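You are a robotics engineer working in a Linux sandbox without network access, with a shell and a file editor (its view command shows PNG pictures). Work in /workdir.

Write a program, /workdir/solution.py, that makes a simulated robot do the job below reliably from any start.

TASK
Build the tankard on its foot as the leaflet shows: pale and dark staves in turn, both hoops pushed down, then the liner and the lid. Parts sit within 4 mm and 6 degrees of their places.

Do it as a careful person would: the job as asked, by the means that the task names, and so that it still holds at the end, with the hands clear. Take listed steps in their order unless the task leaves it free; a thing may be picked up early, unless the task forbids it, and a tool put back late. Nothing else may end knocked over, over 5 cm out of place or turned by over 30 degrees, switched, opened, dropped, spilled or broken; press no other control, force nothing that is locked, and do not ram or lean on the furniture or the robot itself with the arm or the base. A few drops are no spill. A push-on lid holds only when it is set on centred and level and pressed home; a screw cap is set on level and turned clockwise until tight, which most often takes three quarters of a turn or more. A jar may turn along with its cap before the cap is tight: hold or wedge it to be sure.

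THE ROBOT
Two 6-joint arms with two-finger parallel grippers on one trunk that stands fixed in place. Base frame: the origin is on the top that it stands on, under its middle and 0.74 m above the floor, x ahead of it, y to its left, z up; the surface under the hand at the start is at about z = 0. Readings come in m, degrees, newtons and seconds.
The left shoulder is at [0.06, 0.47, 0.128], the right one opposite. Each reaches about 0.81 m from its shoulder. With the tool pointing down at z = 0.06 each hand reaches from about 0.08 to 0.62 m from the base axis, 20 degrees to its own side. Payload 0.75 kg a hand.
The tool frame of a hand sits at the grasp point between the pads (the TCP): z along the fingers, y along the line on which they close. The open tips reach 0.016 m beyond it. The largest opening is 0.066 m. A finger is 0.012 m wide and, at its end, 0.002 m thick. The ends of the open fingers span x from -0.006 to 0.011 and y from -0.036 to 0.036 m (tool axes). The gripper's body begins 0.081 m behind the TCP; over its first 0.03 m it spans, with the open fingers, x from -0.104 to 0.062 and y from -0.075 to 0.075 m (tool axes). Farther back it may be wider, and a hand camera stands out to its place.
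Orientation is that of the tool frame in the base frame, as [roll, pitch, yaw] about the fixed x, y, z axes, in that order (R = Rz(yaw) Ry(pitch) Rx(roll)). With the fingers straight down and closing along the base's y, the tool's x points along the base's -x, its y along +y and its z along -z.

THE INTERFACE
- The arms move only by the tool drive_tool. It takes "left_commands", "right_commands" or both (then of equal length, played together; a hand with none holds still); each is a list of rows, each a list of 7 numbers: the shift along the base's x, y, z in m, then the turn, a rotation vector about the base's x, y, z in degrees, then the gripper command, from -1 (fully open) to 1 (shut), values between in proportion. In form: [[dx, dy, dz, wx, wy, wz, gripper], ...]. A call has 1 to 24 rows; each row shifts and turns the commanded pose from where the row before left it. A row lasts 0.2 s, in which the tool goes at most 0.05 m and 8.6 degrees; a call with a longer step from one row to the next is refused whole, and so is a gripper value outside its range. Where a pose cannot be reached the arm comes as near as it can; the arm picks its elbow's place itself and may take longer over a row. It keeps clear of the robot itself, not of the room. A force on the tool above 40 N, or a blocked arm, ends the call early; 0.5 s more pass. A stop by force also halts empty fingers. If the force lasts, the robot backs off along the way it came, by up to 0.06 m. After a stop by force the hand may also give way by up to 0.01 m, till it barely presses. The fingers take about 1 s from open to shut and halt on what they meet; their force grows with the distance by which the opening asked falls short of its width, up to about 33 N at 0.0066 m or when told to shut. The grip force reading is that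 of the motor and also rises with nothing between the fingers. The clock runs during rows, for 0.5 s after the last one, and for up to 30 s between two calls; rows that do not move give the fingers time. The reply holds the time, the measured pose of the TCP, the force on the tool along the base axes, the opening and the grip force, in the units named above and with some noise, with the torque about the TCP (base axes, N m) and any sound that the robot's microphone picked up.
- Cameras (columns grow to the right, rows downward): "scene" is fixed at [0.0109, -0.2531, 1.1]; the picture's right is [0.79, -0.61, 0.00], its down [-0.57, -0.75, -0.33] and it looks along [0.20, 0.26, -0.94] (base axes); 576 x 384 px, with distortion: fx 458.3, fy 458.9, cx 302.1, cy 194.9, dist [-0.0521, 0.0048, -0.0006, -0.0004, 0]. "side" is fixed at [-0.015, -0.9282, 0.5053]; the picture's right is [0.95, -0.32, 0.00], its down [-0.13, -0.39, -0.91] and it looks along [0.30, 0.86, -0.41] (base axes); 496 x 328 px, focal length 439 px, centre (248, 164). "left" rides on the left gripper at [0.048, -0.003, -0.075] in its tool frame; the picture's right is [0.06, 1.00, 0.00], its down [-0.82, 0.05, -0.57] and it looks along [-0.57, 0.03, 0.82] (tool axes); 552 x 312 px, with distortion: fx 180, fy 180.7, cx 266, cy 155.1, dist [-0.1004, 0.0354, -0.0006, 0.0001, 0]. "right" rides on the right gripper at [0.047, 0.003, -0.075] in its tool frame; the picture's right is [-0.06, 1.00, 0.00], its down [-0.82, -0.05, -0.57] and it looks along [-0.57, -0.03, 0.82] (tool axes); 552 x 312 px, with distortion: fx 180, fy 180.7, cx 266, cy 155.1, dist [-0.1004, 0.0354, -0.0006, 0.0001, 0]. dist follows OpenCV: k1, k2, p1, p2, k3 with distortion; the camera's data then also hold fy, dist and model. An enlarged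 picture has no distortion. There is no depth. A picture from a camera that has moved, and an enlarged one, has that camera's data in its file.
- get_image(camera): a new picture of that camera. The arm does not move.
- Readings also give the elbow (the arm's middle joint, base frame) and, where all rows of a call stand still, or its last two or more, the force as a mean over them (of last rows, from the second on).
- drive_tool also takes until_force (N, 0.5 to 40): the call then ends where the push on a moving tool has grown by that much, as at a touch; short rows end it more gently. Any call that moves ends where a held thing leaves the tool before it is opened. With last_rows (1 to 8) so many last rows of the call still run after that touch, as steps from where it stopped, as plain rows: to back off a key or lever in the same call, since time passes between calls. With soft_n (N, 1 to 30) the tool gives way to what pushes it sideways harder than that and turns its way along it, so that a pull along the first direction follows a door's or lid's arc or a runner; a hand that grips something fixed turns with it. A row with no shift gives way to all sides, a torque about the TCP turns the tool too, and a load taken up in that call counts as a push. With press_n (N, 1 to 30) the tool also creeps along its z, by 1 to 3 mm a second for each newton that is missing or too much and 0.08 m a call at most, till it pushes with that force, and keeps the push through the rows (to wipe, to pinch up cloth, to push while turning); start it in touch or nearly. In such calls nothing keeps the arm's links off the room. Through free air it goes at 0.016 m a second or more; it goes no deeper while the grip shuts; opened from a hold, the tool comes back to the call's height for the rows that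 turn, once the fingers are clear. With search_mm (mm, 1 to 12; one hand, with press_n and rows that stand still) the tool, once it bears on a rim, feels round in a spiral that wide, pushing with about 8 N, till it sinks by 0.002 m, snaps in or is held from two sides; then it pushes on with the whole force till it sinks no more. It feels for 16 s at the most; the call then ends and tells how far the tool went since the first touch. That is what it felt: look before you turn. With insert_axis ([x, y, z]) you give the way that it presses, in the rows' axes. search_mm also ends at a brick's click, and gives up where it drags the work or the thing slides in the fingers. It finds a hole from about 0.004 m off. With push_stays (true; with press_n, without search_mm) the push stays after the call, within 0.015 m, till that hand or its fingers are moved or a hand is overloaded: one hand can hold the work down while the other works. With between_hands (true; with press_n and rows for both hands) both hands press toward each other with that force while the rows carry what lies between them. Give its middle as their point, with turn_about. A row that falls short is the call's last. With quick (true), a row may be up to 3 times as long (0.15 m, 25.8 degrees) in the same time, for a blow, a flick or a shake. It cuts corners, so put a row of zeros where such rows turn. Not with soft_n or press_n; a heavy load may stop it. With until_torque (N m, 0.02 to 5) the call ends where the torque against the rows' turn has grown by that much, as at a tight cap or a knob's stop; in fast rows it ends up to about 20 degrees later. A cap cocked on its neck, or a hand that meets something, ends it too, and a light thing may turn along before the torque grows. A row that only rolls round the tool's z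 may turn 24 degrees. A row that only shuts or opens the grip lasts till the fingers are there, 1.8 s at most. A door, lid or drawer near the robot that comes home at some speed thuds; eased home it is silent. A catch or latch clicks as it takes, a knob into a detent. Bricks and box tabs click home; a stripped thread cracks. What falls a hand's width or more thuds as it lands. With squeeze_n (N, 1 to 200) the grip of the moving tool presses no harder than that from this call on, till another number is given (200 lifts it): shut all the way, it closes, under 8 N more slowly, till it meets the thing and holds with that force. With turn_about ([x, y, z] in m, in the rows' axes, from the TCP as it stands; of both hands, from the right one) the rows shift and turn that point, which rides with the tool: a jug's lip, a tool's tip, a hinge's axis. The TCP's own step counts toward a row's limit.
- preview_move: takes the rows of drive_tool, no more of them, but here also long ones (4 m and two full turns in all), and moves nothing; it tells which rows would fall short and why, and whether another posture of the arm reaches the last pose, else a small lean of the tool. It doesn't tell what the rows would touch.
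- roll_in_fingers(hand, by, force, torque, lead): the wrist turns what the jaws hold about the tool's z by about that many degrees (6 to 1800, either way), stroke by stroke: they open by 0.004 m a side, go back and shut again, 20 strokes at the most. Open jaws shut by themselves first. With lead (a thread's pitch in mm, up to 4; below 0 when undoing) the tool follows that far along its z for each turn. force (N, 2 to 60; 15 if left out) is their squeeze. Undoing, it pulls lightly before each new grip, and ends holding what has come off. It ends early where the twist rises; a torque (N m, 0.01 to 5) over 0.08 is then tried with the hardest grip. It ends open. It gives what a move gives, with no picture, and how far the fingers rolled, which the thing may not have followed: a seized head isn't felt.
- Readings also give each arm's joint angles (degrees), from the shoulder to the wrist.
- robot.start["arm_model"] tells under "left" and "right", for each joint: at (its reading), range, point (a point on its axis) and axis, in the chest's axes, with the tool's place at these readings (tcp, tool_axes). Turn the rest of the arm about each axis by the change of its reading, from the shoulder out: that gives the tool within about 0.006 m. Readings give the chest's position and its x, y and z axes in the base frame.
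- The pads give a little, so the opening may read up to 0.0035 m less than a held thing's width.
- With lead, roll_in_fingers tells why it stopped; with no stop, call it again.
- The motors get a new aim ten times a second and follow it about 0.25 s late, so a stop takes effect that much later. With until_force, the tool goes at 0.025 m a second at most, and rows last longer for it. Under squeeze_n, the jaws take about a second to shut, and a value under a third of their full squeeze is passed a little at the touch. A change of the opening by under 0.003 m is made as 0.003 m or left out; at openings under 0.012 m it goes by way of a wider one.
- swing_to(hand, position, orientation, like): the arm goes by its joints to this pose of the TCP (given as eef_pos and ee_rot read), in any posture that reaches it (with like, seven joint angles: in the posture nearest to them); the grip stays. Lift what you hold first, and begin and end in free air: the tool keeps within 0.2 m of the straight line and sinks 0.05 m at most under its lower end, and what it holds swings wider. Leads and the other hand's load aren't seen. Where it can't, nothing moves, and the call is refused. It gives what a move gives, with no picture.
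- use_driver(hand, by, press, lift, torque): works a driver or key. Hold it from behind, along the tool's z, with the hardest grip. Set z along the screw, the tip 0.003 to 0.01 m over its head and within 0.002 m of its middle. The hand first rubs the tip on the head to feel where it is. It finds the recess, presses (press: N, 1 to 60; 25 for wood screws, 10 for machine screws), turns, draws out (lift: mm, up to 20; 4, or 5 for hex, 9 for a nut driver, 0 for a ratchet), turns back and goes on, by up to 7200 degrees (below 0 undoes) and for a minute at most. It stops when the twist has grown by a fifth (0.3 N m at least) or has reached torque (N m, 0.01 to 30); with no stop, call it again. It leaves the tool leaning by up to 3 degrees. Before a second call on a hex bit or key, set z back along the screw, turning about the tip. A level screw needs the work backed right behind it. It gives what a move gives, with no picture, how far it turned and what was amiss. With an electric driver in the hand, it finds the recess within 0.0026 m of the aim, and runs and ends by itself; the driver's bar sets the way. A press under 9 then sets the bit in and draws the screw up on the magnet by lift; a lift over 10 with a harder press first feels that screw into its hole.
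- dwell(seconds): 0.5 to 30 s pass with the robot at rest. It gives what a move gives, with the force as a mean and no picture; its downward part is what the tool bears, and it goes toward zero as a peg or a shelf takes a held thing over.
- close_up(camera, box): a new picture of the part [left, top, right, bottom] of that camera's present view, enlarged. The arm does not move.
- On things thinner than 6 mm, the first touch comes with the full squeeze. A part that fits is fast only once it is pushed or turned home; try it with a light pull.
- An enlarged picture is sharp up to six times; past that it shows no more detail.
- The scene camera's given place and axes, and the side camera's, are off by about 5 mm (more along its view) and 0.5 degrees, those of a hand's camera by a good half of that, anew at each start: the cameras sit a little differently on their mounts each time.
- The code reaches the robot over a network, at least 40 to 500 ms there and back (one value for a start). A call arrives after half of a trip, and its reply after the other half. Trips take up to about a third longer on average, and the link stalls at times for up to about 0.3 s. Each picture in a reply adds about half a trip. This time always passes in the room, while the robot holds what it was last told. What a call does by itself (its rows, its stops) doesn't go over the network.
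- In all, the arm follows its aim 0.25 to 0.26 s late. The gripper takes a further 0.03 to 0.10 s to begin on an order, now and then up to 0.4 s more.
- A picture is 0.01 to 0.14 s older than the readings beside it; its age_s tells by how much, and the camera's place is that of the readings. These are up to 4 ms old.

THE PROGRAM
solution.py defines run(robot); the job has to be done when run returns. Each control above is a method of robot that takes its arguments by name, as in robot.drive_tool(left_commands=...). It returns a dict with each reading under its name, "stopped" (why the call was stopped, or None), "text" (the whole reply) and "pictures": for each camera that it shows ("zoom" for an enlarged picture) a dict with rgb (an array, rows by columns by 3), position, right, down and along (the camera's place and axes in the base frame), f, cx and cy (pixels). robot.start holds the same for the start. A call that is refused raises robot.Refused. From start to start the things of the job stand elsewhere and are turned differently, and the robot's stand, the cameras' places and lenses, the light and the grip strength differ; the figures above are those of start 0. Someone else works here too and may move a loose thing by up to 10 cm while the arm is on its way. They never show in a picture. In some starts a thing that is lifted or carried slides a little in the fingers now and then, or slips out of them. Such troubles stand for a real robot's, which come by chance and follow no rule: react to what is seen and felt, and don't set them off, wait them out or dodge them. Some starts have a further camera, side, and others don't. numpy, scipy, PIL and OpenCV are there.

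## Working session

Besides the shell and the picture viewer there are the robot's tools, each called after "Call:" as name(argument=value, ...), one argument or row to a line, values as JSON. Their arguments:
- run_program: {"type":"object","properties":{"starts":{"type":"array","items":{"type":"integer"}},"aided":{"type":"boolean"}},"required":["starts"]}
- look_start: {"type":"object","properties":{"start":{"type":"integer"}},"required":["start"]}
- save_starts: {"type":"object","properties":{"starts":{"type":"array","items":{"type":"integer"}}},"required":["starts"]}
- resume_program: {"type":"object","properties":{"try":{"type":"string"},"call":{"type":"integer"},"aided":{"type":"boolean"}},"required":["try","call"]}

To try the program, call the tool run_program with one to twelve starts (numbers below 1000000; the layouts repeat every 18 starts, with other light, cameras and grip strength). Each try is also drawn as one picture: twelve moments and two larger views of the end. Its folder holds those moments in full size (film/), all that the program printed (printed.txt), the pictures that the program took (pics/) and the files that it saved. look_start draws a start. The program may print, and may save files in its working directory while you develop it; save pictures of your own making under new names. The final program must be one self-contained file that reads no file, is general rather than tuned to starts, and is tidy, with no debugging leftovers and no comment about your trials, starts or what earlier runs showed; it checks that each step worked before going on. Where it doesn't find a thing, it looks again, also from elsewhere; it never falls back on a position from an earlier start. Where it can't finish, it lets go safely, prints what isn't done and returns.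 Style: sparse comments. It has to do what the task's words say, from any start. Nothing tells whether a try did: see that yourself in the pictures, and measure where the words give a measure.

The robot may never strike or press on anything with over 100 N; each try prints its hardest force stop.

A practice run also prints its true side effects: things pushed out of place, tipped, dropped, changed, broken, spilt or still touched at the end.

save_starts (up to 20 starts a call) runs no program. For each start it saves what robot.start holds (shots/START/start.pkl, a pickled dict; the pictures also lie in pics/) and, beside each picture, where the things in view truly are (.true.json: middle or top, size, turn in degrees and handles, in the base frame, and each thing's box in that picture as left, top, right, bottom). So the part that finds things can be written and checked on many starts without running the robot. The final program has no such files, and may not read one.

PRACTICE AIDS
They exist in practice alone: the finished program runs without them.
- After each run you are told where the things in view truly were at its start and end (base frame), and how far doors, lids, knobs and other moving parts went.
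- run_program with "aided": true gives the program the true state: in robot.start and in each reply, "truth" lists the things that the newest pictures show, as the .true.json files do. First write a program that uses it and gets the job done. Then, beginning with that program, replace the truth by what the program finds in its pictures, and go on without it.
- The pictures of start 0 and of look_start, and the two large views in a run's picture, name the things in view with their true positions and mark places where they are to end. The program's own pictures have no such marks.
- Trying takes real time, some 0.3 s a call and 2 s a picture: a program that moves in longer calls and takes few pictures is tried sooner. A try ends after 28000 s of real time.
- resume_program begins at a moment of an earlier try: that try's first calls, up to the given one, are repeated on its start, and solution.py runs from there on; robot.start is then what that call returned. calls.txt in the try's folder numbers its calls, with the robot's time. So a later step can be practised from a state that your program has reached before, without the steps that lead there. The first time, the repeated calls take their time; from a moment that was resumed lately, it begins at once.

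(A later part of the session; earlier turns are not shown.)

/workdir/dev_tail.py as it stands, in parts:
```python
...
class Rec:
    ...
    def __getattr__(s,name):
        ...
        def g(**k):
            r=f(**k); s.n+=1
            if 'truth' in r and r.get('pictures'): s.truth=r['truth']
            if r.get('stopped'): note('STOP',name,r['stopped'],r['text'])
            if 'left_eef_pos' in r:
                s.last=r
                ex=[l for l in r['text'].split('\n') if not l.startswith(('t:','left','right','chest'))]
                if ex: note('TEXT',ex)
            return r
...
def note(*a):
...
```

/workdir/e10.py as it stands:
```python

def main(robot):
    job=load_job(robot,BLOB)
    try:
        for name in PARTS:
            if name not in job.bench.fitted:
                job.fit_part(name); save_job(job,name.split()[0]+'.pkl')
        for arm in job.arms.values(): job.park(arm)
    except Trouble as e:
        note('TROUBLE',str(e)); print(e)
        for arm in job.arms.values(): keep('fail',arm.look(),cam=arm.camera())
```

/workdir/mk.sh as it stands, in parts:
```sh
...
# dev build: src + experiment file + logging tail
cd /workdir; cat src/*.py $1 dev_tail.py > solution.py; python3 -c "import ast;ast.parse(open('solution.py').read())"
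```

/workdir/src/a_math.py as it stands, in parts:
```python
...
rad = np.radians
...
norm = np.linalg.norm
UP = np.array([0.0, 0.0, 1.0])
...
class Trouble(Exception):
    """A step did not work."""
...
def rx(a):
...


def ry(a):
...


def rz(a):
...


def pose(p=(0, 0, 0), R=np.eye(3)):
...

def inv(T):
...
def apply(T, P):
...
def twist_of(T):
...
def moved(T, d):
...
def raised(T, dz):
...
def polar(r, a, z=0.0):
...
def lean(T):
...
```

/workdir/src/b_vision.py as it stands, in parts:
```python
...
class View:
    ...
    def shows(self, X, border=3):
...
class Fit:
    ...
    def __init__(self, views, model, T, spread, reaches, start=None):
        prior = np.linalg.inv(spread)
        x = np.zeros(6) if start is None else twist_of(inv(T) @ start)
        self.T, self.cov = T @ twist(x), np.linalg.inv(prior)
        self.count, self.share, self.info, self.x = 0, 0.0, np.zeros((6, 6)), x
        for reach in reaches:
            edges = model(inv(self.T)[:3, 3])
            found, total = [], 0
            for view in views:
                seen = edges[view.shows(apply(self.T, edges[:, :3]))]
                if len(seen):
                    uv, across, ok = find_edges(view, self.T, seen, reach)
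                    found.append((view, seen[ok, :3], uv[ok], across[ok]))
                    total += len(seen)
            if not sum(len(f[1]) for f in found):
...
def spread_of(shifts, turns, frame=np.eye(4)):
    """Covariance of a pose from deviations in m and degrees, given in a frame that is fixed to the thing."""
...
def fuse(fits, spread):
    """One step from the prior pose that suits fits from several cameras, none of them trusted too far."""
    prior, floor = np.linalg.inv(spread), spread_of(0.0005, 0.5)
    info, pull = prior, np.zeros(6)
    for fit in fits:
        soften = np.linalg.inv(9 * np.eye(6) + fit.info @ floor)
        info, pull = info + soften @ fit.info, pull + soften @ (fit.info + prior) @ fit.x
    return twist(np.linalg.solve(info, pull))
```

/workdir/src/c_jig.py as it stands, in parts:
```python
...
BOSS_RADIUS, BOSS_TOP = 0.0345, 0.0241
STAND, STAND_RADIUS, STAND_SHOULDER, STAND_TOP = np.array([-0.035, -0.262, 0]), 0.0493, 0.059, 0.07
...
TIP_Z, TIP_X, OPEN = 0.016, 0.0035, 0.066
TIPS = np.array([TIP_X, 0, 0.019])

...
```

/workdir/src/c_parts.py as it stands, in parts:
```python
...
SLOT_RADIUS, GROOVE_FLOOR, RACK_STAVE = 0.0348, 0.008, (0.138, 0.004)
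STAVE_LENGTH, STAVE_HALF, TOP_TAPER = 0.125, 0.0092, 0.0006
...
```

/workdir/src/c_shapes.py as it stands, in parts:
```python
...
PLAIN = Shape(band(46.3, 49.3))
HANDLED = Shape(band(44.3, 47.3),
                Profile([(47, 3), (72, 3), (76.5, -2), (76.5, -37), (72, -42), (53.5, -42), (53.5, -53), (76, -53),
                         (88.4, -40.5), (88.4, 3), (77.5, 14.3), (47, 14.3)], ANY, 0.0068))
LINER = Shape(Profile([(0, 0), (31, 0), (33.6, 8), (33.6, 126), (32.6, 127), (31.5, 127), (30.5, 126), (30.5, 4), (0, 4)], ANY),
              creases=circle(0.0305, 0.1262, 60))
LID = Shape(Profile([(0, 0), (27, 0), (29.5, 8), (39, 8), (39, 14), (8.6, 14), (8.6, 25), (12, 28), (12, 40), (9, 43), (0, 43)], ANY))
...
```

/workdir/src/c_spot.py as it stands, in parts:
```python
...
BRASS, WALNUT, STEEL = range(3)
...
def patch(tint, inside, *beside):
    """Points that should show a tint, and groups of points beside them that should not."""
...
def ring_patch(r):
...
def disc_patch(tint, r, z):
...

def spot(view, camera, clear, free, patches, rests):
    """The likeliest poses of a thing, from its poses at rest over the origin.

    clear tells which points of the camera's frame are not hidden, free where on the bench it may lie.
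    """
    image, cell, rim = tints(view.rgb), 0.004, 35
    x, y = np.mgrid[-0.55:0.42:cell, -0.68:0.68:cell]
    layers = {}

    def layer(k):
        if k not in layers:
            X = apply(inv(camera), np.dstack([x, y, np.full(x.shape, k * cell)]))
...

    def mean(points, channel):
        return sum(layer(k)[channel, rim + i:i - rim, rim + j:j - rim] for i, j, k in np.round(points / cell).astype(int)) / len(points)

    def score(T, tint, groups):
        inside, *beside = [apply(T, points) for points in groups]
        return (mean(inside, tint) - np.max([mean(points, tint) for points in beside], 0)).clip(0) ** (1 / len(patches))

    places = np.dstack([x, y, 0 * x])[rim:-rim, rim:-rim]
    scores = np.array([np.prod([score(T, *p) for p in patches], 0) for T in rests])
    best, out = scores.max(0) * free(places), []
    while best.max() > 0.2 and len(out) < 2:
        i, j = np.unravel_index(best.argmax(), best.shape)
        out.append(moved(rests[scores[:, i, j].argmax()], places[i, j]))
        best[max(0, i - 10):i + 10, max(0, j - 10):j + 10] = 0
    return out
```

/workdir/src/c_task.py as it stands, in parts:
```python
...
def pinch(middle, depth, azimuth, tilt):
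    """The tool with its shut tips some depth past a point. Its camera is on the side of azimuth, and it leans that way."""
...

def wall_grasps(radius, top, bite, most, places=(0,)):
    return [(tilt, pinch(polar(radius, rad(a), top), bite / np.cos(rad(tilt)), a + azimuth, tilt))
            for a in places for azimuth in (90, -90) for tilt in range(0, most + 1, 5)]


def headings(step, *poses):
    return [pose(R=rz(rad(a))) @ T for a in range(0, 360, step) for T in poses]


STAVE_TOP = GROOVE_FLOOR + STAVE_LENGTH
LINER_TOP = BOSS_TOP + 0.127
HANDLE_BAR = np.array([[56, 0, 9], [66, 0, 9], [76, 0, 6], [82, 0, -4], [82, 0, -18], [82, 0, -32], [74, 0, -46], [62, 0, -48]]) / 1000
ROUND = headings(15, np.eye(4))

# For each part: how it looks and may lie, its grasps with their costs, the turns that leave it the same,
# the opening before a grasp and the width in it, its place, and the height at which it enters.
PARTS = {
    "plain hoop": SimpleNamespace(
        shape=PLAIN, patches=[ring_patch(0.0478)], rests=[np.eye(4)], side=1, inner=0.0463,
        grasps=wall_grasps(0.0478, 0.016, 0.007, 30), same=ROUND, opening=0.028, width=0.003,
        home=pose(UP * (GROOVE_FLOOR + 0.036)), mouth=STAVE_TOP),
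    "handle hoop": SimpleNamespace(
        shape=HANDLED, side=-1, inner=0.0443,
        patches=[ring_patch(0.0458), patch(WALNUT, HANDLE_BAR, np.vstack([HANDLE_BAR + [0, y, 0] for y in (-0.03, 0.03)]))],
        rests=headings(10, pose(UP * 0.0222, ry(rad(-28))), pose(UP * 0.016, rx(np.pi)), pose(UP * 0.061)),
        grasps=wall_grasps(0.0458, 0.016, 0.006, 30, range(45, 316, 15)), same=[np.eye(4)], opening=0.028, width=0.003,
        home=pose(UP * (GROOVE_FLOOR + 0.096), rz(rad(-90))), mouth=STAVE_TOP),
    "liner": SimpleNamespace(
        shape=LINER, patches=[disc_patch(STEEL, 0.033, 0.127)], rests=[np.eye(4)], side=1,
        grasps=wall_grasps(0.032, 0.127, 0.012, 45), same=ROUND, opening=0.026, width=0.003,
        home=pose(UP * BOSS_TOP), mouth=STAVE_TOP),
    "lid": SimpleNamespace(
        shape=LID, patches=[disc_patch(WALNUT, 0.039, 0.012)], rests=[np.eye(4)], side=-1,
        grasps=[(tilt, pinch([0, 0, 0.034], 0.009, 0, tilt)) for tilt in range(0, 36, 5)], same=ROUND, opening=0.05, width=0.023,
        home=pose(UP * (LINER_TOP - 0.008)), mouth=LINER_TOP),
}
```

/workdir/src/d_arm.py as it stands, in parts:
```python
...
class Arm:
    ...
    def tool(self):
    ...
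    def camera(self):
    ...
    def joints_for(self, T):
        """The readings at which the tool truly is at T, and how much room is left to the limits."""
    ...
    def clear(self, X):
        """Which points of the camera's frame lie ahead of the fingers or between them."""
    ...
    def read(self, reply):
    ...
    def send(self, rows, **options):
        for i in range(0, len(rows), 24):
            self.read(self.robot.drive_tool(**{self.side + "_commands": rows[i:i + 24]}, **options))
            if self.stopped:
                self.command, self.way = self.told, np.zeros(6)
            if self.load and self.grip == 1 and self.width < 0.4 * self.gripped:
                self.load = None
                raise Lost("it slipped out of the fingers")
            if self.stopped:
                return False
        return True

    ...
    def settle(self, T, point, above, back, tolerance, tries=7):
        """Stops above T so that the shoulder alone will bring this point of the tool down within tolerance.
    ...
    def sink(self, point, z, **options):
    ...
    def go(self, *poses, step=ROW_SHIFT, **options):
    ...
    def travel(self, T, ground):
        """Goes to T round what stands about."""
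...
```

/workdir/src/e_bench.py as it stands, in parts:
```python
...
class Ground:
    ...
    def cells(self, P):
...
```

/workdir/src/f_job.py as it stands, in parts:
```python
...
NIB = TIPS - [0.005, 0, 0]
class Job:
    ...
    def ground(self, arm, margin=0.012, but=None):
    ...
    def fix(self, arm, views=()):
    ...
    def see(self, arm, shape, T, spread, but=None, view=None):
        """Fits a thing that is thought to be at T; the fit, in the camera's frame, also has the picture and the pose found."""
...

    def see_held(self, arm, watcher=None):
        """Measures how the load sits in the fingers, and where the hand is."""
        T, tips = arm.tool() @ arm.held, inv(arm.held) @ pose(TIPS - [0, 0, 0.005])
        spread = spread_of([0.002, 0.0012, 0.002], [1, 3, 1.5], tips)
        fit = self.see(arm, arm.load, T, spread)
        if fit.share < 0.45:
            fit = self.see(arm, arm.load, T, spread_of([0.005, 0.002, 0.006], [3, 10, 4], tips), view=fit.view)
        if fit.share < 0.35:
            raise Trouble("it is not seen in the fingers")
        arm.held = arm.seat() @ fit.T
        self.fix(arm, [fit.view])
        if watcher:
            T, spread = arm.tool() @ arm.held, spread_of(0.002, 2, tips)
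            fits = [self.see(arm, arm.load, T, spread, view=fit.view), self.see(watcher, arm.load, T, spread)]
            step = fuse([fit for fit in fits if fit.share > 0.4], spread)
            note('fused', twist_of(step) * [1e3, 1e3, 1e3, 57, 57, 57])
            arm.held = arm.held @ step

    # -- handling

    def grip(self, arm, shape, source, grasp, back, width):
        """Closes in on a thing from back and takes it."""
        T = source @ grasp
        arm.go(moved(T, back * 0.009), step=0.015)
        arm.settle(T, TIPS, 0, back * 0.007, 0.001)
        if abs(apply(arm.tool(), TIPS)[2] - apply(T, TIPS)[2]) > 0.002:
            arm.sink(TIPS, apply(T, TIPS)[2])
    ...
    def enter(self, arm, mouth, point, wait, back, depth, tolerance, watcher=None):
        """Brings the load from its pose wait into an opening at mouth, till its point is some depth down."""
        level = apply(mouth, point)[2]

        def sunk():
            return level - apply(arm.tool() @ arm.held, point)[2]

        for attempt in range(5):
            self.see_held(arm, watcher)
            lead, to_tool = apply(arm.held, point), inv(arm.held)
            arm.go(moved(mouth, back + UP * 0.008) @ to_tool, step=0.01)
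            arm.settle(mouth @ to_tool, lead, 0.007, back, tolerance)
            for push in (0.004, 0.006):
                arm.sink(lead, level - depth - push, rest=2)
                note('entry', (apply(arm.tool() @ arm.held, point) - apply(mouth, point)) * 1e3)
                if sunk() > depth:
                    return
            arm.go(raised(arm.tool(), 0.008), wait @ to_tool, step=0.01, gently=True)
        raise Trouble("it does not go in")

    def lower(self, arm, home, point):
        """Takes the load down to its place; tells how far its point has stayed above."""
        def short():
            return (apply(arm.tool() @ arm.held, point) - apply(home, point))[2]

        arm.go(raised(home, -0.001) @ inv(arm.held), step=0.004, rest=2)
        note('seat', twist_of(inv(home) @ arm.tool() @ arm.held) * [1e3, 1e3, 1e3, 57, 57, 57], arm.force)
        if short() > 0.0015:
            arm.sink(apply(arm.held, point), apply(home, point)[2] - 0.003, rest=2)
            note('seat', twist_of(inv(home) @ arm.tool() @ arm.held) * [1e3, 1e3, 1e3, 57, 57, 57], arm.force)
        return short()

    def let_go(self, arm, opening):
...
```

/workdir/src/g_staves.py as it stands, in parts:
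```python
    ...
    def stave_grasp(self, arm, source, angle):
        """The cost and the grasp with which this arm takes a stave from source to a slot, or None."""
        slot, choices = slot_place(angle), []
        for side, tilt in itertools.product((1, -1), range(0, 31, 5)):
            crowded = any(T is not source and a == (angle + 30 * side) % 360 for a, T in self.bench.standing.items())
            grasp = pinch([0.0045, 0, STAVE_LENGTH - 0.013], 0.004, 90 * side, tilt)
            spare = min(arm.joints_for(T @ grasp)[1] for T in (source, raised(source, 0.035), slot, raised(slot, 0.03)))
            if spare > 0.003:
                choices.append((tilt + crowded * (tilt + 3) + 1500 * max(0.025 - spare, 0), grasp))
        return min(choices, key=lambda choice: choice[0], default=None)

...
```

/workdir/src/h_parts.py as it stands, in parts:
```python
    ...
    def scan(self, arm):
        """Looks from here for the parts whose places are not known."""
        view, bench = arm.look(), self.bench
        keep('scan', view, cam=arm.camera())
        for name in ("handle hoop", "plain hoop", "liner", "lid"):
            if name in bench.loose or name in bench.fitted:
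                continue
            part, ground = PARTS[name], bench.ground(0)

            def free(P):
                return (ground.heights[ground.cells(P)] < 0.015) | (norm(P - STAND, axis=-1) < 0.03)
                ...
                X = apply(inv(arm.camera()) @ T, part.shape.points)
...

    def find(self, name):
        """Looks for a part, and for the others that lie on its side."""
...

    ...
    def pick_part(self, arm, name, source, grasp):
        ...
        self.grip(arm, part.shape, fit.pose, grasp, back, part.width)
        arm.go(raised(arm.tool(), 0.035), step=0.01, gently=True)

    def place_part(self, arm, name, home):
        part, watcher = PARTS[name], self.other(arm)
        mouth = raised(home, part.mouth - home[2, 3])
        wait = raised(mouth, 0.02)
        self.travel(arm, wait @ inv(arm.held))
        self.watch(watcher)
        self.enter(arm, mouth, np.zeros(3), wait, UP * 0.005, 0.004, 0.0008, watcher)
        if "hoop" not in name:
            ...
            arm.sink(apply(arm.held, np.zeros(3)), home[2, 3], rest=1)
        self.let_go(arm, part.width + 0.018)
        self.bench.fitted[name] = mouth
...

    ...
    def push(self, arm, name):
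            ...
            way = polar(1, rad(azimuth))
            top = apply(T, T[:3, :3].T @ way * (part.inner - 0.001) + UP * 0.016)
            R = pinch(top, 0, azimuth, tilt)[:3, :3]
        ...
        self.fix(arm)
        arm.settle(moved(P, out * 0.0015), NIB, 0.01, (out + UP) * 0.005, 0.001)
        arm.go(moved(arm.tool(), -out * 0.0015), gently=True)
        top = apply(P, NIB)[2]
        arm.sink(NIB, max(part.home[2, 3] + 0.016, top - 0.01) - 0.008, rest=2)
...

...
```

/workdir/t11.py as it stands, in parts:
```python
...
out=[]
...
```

View /workdir/v/a.png

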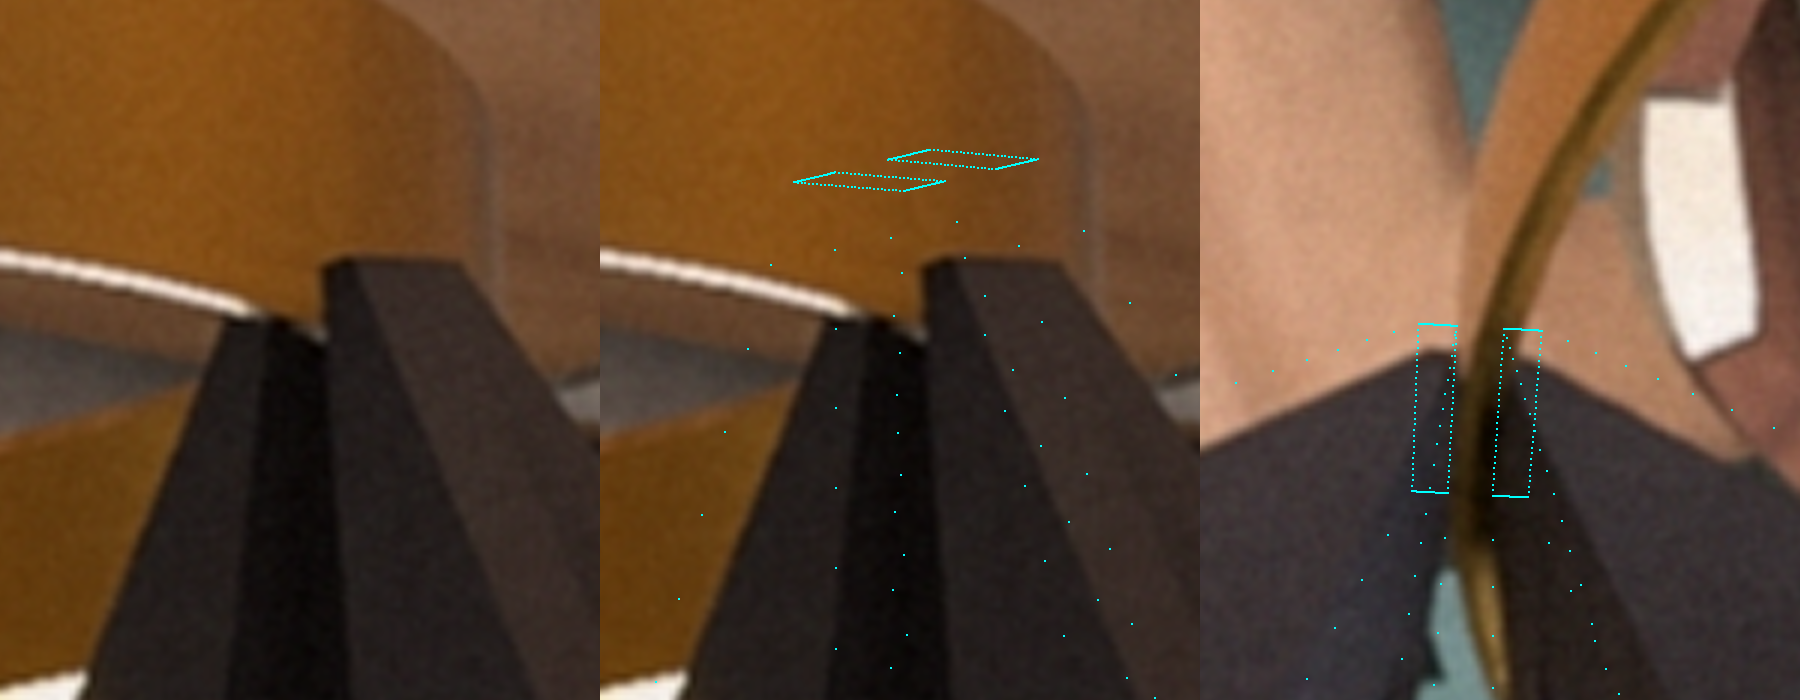

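```bash
cd /workdir
python3 - <<'E'
def sub(f,a,b):
    s=open(f).read(); assert s.count(a)==1,(f,a,s.count(a)); open(f,'w').write(s.replace(a,b))
sub('src/c_jig.py','TIPS = np.array([TIP_X, 0, 0.019])','TIPS = np.array([TIP_X, 0, TIP_Z])')
sub('src/g_staves.py','STAVE_LENGTH - 0.013], 0.004,','STAVE_LENGTH - 0.013], 0.001,')
sub('src/b_vision.py','''    prior, floor = np.linalg.inv(spread), spread_of(0.0005, 0.5)
    info, pull = prior, np.zeros(6)
    for fit in fits:
        soften = np.linalg.inv(9 * np.eye(6) + fit.info @ floor)
''','''    prior = np.linalg.inv(spread)
    info, pull = prior, np.zeros(6)
    for fit in fits:
        depth = np.r_[0.012 * inv(fit.T)[:3, 3], 0, 0, 0]
        soften = np.linalg.inv(9 * np.eye(6) + fit.info @ (spread_of(0.0005, 0.5) + np.outer(depth, depth)))
''')
sub('src/d_arm.py','if self.load and self.grip == 1 and self.width < 0.4 * self.gripped:','if self.load and (self.width < 0.4 * self.gripped or "left the tool" in (self.stopped or "")):')
s=open('src/c_spot.py').read()
s=s.replace('def spot(view, camera, clear, free, patches, rests):','def spot(view, camera, clear, free, part):')
s=s.replace('''    """The likeliest poses of a thing, from its poses at rest over the origin.

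    clear tells which points of the camera's frame are not hidden, free where on the bench it may lie.''','''    """The likeliest poses of a part at rest, the best first.

    clear tells which points of the camera's frame are not hidden, free where on the bench a part may lie.''')
s=s.replace('** (1 / len(patches))','** (1 / len(part.patches))')
i=s.index('    places = np.dstack')
s=s[:i]+'''    places, out = np.dstack([x, y, 0 * x])[rim:-rim, rim:-rim], []
    for rests in part.rests:
        scores = np.array([np.prod([score(T, *p) for p in part.patches], 0) for T in rests])
        best = scores.max(0) * (norm(places - STAND, axis=2) < 0.012 if rests[0][2, 3] > 0.055 else free(places))
        for _ in range(2):
            i, j = np.unravel_index(best.argmax(), best.shape)
            out.append((best[i, j], moved(rests[scores[:, i, j].argmax()], places[i, j])))
            best[max(0, i - 10):i + 10, max(0, j - 10):j + 10] = 0
    return [T for score, T in sorted(out, key=lambda found: -found[0])[:3] if score > 0.2]
'''
open('src/c_spot.py','w').write(s)
s=open('src/c_task.py').read()
i=s.index('def wall_grasps')
s=s[:i]+'''def wall_grasps(radius, top, bite, most, places=(0,)):
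    return [(tilt, pinch(polar(radius, rad(a), top), bite / np.cos(rad(tilt)), a + azimuth, tilt))
            for a in places for azimuth in (90, -90) for tilt in range(0, most + 1, 5)]


def headings(step, T=np.eye(4)):
    return [pose(R=rz(rad(a))) @ T for a in range(0, 360, step)]


STAVE_TOP = GROOVE_FLOOR + STAVE_LENGTH
LINER_TOP = BOSS_TOP + 0.127
HANDLE_BAR = np.array([[56, 0, 9], [66, 0, 9], [76, 0, 6], [82, 0, -4], [82, 0, -18], [82, 0, -32], [74, 0, -46], [62, 0, -48]]) / 1000
ROUND, AS_IS = headings(15), [np.eye(4)]

# For each part: how it looks and may lie, its grasps with their costs, the turns that leave it the same,
# the opening before a grasp and the width in it, its place, and at which height and how far it has to enter.
PARTS = {
    "plain hoop": SimpleNamespace(
        shape=PLAIN, side=1, inner=0.0463, patches=[ring_patch(0.0478)], rests=[AS_IS],
        grasps=wall_grasps(0.0478, 0.016, 0.0095, 30), same=ROUND, opening=0.028, width=0.003,
        home=pose(UP * (GROOVE_FLOOR + 0.036)), mouth=STAVE_TOP, depth=0.0015),
    "handle hoop": SimpleNamespace(
        shape=HANDLED, side=-1, inner=0.0443,
        patches=[ring_patch(0.0458), patch(WALNUT, HANDLE_BAR, np.vstack([HANDLE_BAR + [0, y, 0] for y in (-0.03, 0.03)]))],
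        rests=[headings(10, T) for T in (pose(UP * 0.0222, ry(rad(-28))), pose(UP * 0.016, rx(np.pi)), pose(UP * 0.061))],
        grasps=[(abs(tilt - 15), pinch([0.08, 0, 0.003], 0.009, 0, tilt)) for tilt in range(5, 56, 5)],
        same=AS_IS, opening=0.04, width=0.014,
        home=pose(UP * (GROOVE_FLOOR + 0.096), rz(rad(-90))), mouth=STAVE_TOP, depth=0.004),
    "liner": SimpleNamespace(
        shape=LINER, side=1, patches=[disc_patch(STEEL, 0.033, 0.127)], rests=[AS_IS],
        grasps=wall_grasps(0.032, 0.127, 0.0125, 45), same=ROUND, opening=0.026, width=0.003,
        home=pose(UP * BOSS_TOP), mouth=STAVE_TOP, depth=0.005),
    "lid": SimpleNamespace(
        shape=LID, side=-1, patches=[disc_patch(WALNUT, 0.039, 0.012)], rests=[AS_IS],
        grasps=[(tilt, pinch([0, 0, 0.034], 0.009, 0, tilt)) for tilt in range(0, 36, 5)], same=ROUND, opening=0.05, width=0.023,
        home=pose(UP * (LINER_TOP - 0.008)), mouth=LINER_TOP, depth=0.004),
}
'''
open('src/c_task.py','w').write(s)
f='src/f_job.py'
sub(f,'pose(TIPS - [0, 0, 0.005])','pose(TIPS - [0, 0, 0.003])')
sub(f,'''    def see_held(self, arm, watcher=None):
        """Measures how the load sits in the fingers, and where the hand is."""''','''    def see_held(self, arm):
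        """Measures how the load sits in the fingers; gives the picture."""''')
s=open(f).read()
i=s.index('        self.fix(arm, [fit.view])'); j=s.index('    # -- handling')
s=s[:i]+'''        return fit.view

    def measure(self, arm, watcher):
        """Measures where the hand is and how its load sits, also from the side if the other hand watches."""
        view = self.see_held(arm)
        self.fix(arm, [view])
        if watcher:
            T, spread = arm.tool() @ arm.held, spread_of(0.002, 2, inv(arm.held) @ pose(TIPS))
            fits = [self.see(arm, arm.load, T, spread, view=view), self.see(watcher, arm.load, T, spread)]
            step = fuse([fit for fit in fits if fit.share > 0.4], spread)
            note('fused', twist_of(step) * [1e3, 1e3, 1e3, 57, 57, 57])
            arm.held = arm.held @ step

'''+s[j:]
i=s.index('        def sunk():'); j=s.index('    def lower(')
s=s[:i]+'''        def sunk():
            T = arm.tool() @ arm.held
            return level - apply(T, point)[2] - (0.04 * lean(T) if watcher else 0)

        for attempt in range(5):
            self.measure(arm, watcher)
            lead, to_tool = apply(arm.held, point), inv(arm.held)
            arm.go(moved(mouth, back + UP * (above + 0.001)) @ to_tool, step=0.01)
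            arm.settle(mouth @ to_tool, lead, above, back, tolerance)
            for push in (0.004, 0.006):
                arm.sink(lead, level - depth - push, rest=2)
                note('entry', twist_of(inv(mouth) @ arm.tool() @ arm.held) * [1e3, 1e3, 1e3, 57, 57, 57])
                if watcher and sunk() > depth:
                    self.measure(arm, watcher)
                    note('entry', twist_of(inv(mouth) @ arm.tool() @ arm.held) * [1e3, 1e3, 1e3, 57, 57, 57])
                if sunk() > depth:
                    return
            arm.go(raised(arm.tool(), 0.008 + max(0, sunk())), wait @ to_tool, step=0.01, gently=True)
        raise Trouble("it does not go in")

'''+s[j:]
s=s.replace('        level = apply(mouth, point)[2]\n','        level, above = apply(mouth, point)[2], 0.01 if watcher else 0.007\n')
open(f,'w').write(s)
f='src/h_parts.py'
s=open(f).read()
i=s.index('            part, ground = PARTS[name], bench.ground(0)'); j=s.index('    def find(')
s=s[:i]+'''            part, ground = PARTS[name], bench.ground(0.02)

            def free(P):
                return ((ground.near[..., -1][ground.cells(P)] < 0.021) & (norm(P, axis=-1) > 0.075)
                        & (norm((P - arm.camera()[:3, 3])[..., :2], axis=-1) < 0.4))
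            for T in spot(view, arm.camera(), arm.clear, free, part):
                X = apply(inv(arm.camera()) @ T, part.shape.points)
                if (view.shows(X) & arm.clear(X)).mean() > 0.7:
                    fit = self.see(arm, part.shape, T, spread_of([0.005, 0.005, 0.002], [1.5, 1.5, 6], inv(pose(R=T[:3, :3]))))
                    note('SPOT', name, T[:3, 3] * 1e3, fit.pose[:3, 3] * 1e3, round(fit.share, 2))
                    if fit.share > 0.5 and fit.count > 40:
                        bench.loose[name] = fit.pose
                        break

'''+s[j:]
s=s.replace('''        arm.go(raised(arm.tool(), 0.035), step=0.01, gently=True)
''','''        arm.go(raised(arm.tool(), 0.035), step=0.01, gently=True)
        self.see_held(arm)
''')
s=s.replace('''        wait = raised(mouth, 0.02)
        self.travel(arm, wait @ inv(arm.held))
''','''        wait = raised(mouth, 0.035 if arm.joints_for(raised(mouth, 0.035) @ inv(arm.held))[1] > 0.002 else 0.025)
        self.travel(arm, wait @ inv(arm.held), 0.024)
''')
s=s.replace('UP * 0.005, 0.004, 0.0008, watcher)','UP * 0.005, part.depth, 0.0008, watcher)')
s=s.replace('self.let_go(arm, part.width + 0.018)','self.let_go(arm, part.width + (0.01 if name == "plain hoop" else 0.018))')
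s=s.replace('(part.inner - 0.001)','(part.inner + 0.0005)')
s=s.replace('''        arm.settle(moved(P, out * 0.0015), NIB, 0.01, (out + UP) * 0.005, 0.001)
        arm.go(moved(arm.tool(), -out * 0.0015), gently=True)
''','''        arm.settle(P, NIB, 0.008, (out + UP) * 0.005, 0.001)
''')
open(f,'w').write(s)
s=open('dev_tail.py').read()
s=s.replace("note('STOP',name,r['stopped'],r['text'])","note('STOP',name,r['stopped'])")
open('dev_tail.py','w').write(s)
E
python3 t11.py | cut -d'|' -f2,3; ./mkr.sh e10.py runs/013_start0/job.pkl
```

```text
 handl 2 r t15 [  0. -78.] | liner 33 l t30 [24. 21.] 
 handl 6 r t15 [  0. -78.] | liner 30 l t25 [-30. -10.] 
 handl 9 r t15 [  0. -78.] | liner 41 l t35 [-30. -11.] 
 handl 3 r t15 [  0. -78.] | liner 30 l t30 [-27. -18.] 
 handl 8 r t15 [  0. -78.] | liner 33 l t30 [24. 21.] 
 handl 4 r t15 [  0. -78.] | liner 30 l t30 [-27. -18.] 
 handl 7 r t15 [  0. -78.] | liner 21 l t20 [24. 21.] 
 handl 8 r t15 [  0. -78.] | liner 30 l t30 [-27. -18.] 
 handl 6 r t15 [  0. -78.] | liner 30 l t30 [-27. -18.] 
 handl 9 r t15 [  0. -78.] | liner 30 l t30 [-27. -18.] 
 handl 5 r t15 [  0. -78.] | liner 41 l t35 [-30. -11.] 
 handl 8 r t15 [  0. -78.] | liner 30 l t25 [-30. -10.] 
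 handl 6 r t15 [  0. -78.] | liner 30 l t30 [-27. -18.] 
 FAIL handle hoop | liner 16 l t15 [24. 21.] 
 handl 5 r t15 [  0. -78.] | liner 41 l t35 [24. 21.] 
 handl 8 r t15 [  0. -78.] | liner 22 l t20 [24. 21.] 
 handl 2 r t15 [  0. -78.] | liner 28 l t25 [-32.  -2.] 
 handl 6 r t15 [  0. -78.] | liner 33 l t30 [-30. -10.] 
call 324
```

Call:
resume_program(
  try="013_start0",
  call=324,
)

```text
start 0: the program ran to its end; ended at 757 s after 133 calls; force stops 0; side effects: none; picture: runs/019_start0/film.png
truly, at the start (base frame, m): pale stave middle [0.212, 0.105, 0.067], turned -180.0 degrees; pale stave middle [0.257, 0.105, 0.067], turned -180.0 degrees; pale stave middle [0.302, 0.105, 0.067], turned -180.0 degrees; pale stave middle [0.347, 0.105, 0.067], turned -180.0 degrees; pale stave middle [0.392, 0.105, 0.067], turned -180.0 degrees; pale stave middle [0.437, 0.105, 0.067], turned -180.0 degrees; dark stave middle [0.213, -0.184, 0.067], turned 0.0 degrees; dark stave middle [0.258, -0.184, 0.067], turned 0.0 degrees; dark stave middle [0.303, -0.184, 0.067], turned 0.0 degrees; dark stave middle [0.348, -0.184, 0.067], turned 0.0 degrees; dark stave middle [0.393, -0.184, 0.067], turned 0.0 degrees; dark stave middle [0.438, -0.184, 0.067], turned 0.0 degrees; plain hoop middle [0.119, 0.286, 0.008], turned 166.0 degrees; handle hoop middle [0.339, -0.383, 0.016], turned -160.0 degrees; steel liner middle [0.329, 0.244, 0.064], turned 71.0 degrees; tankard lid middle [0.498, -0.362, 0.022], turned -164.0 degrees
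truly, at the end (base frame, m): pale stave middle [0.299, -0.006, 0.071], turned -150.0 degrees; pale stave middle [0.279, -0.043, 0.071], turned -90.0 degrees; pale stave middle [0.3, -0.077, 0.071], turned -30.0 degrees; pale stave middle [0.341, -0.077, 0.071], turned 31.0 degrees; pale stave middle [0.34, -0.006, 0.071], turned 151.0 degrees; dark stave middle [0.284, -0.022, 0.071], turned -120.0 degrees; dark stave middle [0.285, -0.063, 0.071], turned -59.0 degrees; dark stave middle [0.321, -0.083, 0.071], turned 1.0 degrees; dark stave middle [0.356, -0.062, 0.071], turned 61.0 degrees; dark stave middle [0.32, -0.001, 0.071], turned -179.0 degrees; dark stave middle [0.356, -0.021, 0.071], turned 121.0 degrees; plain hoop middle [0.321, -0.041, 0.052], turned 104.0 degrees; handle hoop middle [0.32, -0.062, 0.083], turned -90.0 degrees; steel liner middle [0.321, -0.042, 0.088], turned 33.0 degrees; tankard lid middle [0.498, -0.362, 0.022], turned -164.0 degrees; tankard foot middle [0.32, -0.04, 0.012], turned -90.0 degrees
the liner does not sit right
```

```bash
cd /workdir; wc -l src/*.py; tail -60 runs/019_start0/log.txt
```

```text
  108 src/a_math.py
  198 src/b_vision.py
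   96 src/c_jig.py
   54 src/c_parts.py
   86 src/c_shapes.py
   66 src/c_spot.py
   47 src/c_task.py
  348 src/d_arm.py
   86 src/e_bench.py
  193 src/f_job.py
   63 src/g_staves.py
  150 src/h_parts.py
 1495 total
[383] see right 233 0.77 [ 2.77 -2.8   1.13 -0.11 -0.65 -0.29]
[383] SPOT handle hoop [  46.  -336.    22.2] [  43.25 -334.03   24.5 ] 0.77
[384] see right 76 0.66 [ 3.79 -0.33 -0.39 -0.92  3.42 -3.09]
[384] SPOT lid [ 174. -320.    0.] [ 177.79 -320.33   -0.39] 0.66
[384] PLAN handle hoop 2.18 right 15.00 -160.33 [  0.   -78.43]
[387] see right 175 0.72 [-1.35 -0.01  0.4  -0.05  0.17 -0.13]
[389] settle [0.43 0.01 0.  ] -0.11 [-0.08 -0.02  0.02  0.09 -0.14  0.12] [1 1 1 1 1 1]
[390] width 15.50 [ 0.21  0.1  -0.5 ]
[392] see right 105 0.76 [ 5.15 -1.28  2.31  1.3  -0.75  0.58]
[396] fix left (366, 0.7) [-0.11  0.02  0.    0.01 -0.02 -0.  ]
[397] see right 104 0.77 [-0.2   1.47 -6.59 -1.63 -4.6  -0.84]
[398] fix right (211, 0.66) [ 0.05 -0.63 -0.1   0.19  0.02  0.14]
[398] see right 101 0.74 [ 0.87  0.28  0.3   0.24 -0.11 -0.24]
[399] see left 120 0.47 [-5.62  1.98 -4.11  0.78  0.22 -0.78]
[399] fused [-5.6   0.86 -3.01  0.58 -0.08 -0.6 ]
[401] settle [-0.73  0.2  -0.  ] 9.78 [ 0.28 -0.14  0.04 -0.73 -0.06  0.16] [1 1 1 1 1 1]
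[402] entry [ 0.68 -0.26 -8.97 -0.31 -0.74  0.26]
[403] see right 74 0.60 [ 3.68  0.31  1.15  0.03 -0.87 -0.31]
[404] fix right (209, 0.73) [ 0.8  -0.2   0.26 -0.06  0.08  0.11]
[404] see right 86 0.70 [ 3.43 -1.1   1.17 -0.21 -0.42  0.97]
[405] see left 71 0.38 [-3.85 -0.23 -4.06 -0.14  0.75  1.47]
[405] fused [ 1.69 -1.02  0.42 -0.17 -0.31  0.87]
[405] entry [ 6.69 -0.64 -7.92 -0.55 -1.99  0.73]
[410] fix right (327, 0.7) [ 0.24  0.79 -0.77  0.    0.02 -0.13]
[412] see left 77 0.51 [-0.19 -2.17 -0.53 -1.4   4.93  2.23]
[412] see right 120 0.55 [ 3.   -2.79  4.33  1.    4.37 -2.22]
[412] INSPECT handle hoop [ 0.1  -0.38  0.1  -0.32  4.5   0.14]
[415] fix left (190, 0.77) [0.25 0.84 0.4  0.07 0.09 0.01]
[416] settle [-2.8  -1.52  0.  ] 6.34 [-0.11 -0.14  0.37 -0.15  0.3   0.1 ] [1 1 1 1 1 1]
[417] settle [-0.23 -0.23  0.  ] 9.51 [-0.06 -0.24  0.14  0.11 -0.13 -0.21] [1 1 1 1 1 1]
[418] PUSH handle hoop left -566.71 [-3.58 -0.48  1.45] [-4.8 10.9  5. ]
[422] fix left (339, 0.68) [-0.1   0.13 -0.09  0.15 -0.15 -0.01]
[424] see left 90 0.57 [-1.94 -1.18  1.95 -0.63  2.36 -0.49]
[424] see right 120 0.56 [ 2.39 -2.27  2.93  0.63  1.89 -2.19]
[424] INSPECT handle hoop [-0.34  0.5   0.72 -0.1   2.1  -1.2 ]
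[424] PLAN liner 32.49 left 30.00 -132.79 [-30.33 -10.45]
[428] see left 162 0.89 [-0.46  1.89 -1.34  0.32 -0.21  0.08]
[430] settle [ 0.95 -0.59 -0.  ] 1.19 [-0.17 -0.1  -0.01  0.25 -0.27 -0.34] [1 1 1 1 1 1]
[431] width 3.10 [-0.85 -1.9  -0.32]
[433] see left 108 0.74 [-2.18  9.97  1.24  2.33  2.12 -1.47]
[437] fix right (384, 0.74) [-0.03  0.31 -0.12  0.01  0.01  0.01]
[438] see left 130 0.91 [ 0.68 -3.14 -0.21 -1.09 -0.19  0.23]
[439] fix left (105, 0.62) [ 0.41 -0.56  0.23  0.16  0.12 -0.06]
[439] see left 129 0.91 [ 0.02  0.01 -0.02 -0.   -0.01 -0.01]
[440] see right 97 0.71 [ 4.69  2.07 -0.08  0.35 -0.77 -0.39]
[440] fused [ 0.14  0.21 -1.01  0.04 -0.1  -0.06]
[442] settle [ 0.15 -0.16 -0.  ] 9.38 [-0.08  0.36 -0.54  0.13  0.4  -0.05] [1 1 1 1 1 1]
[443] entry [  0.42  -0.36 -14.43  -1.44  -0.17   0.02]
[444] see left 130 0.90 [ 0.   -0.14  0.95 -0.02  0.04  0.01]
[445] fix left (127, 0.66) [ 0.32 -0.1   0.95  0.03  0.04 -0.08]
[445] see left 128 0.91 [-0.01  0.01  0.01  0.01 -0.    0.  ]
[446] see right 100 0.70 [ 5.15  4.21  0.33  0.89 -0.57 -0.76]
[446] fused [-0.29  1.32 -2.03  0.4  -0.2  -0.25]
[446] entry [  0.41   0.83 -16.55  -1.09  -0.39  -0.17]
[448] seat [-0.57  2.65 -1.03  0.16 -0.05 -0.05] [ 0.5 -1.9  5.2]
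[453] fix left (285, 0.66) [-1.14  0.61 -0.52  0.07 -0.28  0.1 ]
[455] see left 123 0.87 [ 0.2   0.16  1.6   0.54 -0.02 -0.02]
[455] see right 133 0.95 [-1.06 -6.04  0.6   0.34 -0.27 -1.23]
[455] INSPECT liner [ 2.1  -2.35 -1.82  0.56 -0.1  -0.5 ]
[455] TROUBLE the liner does not sit right
```

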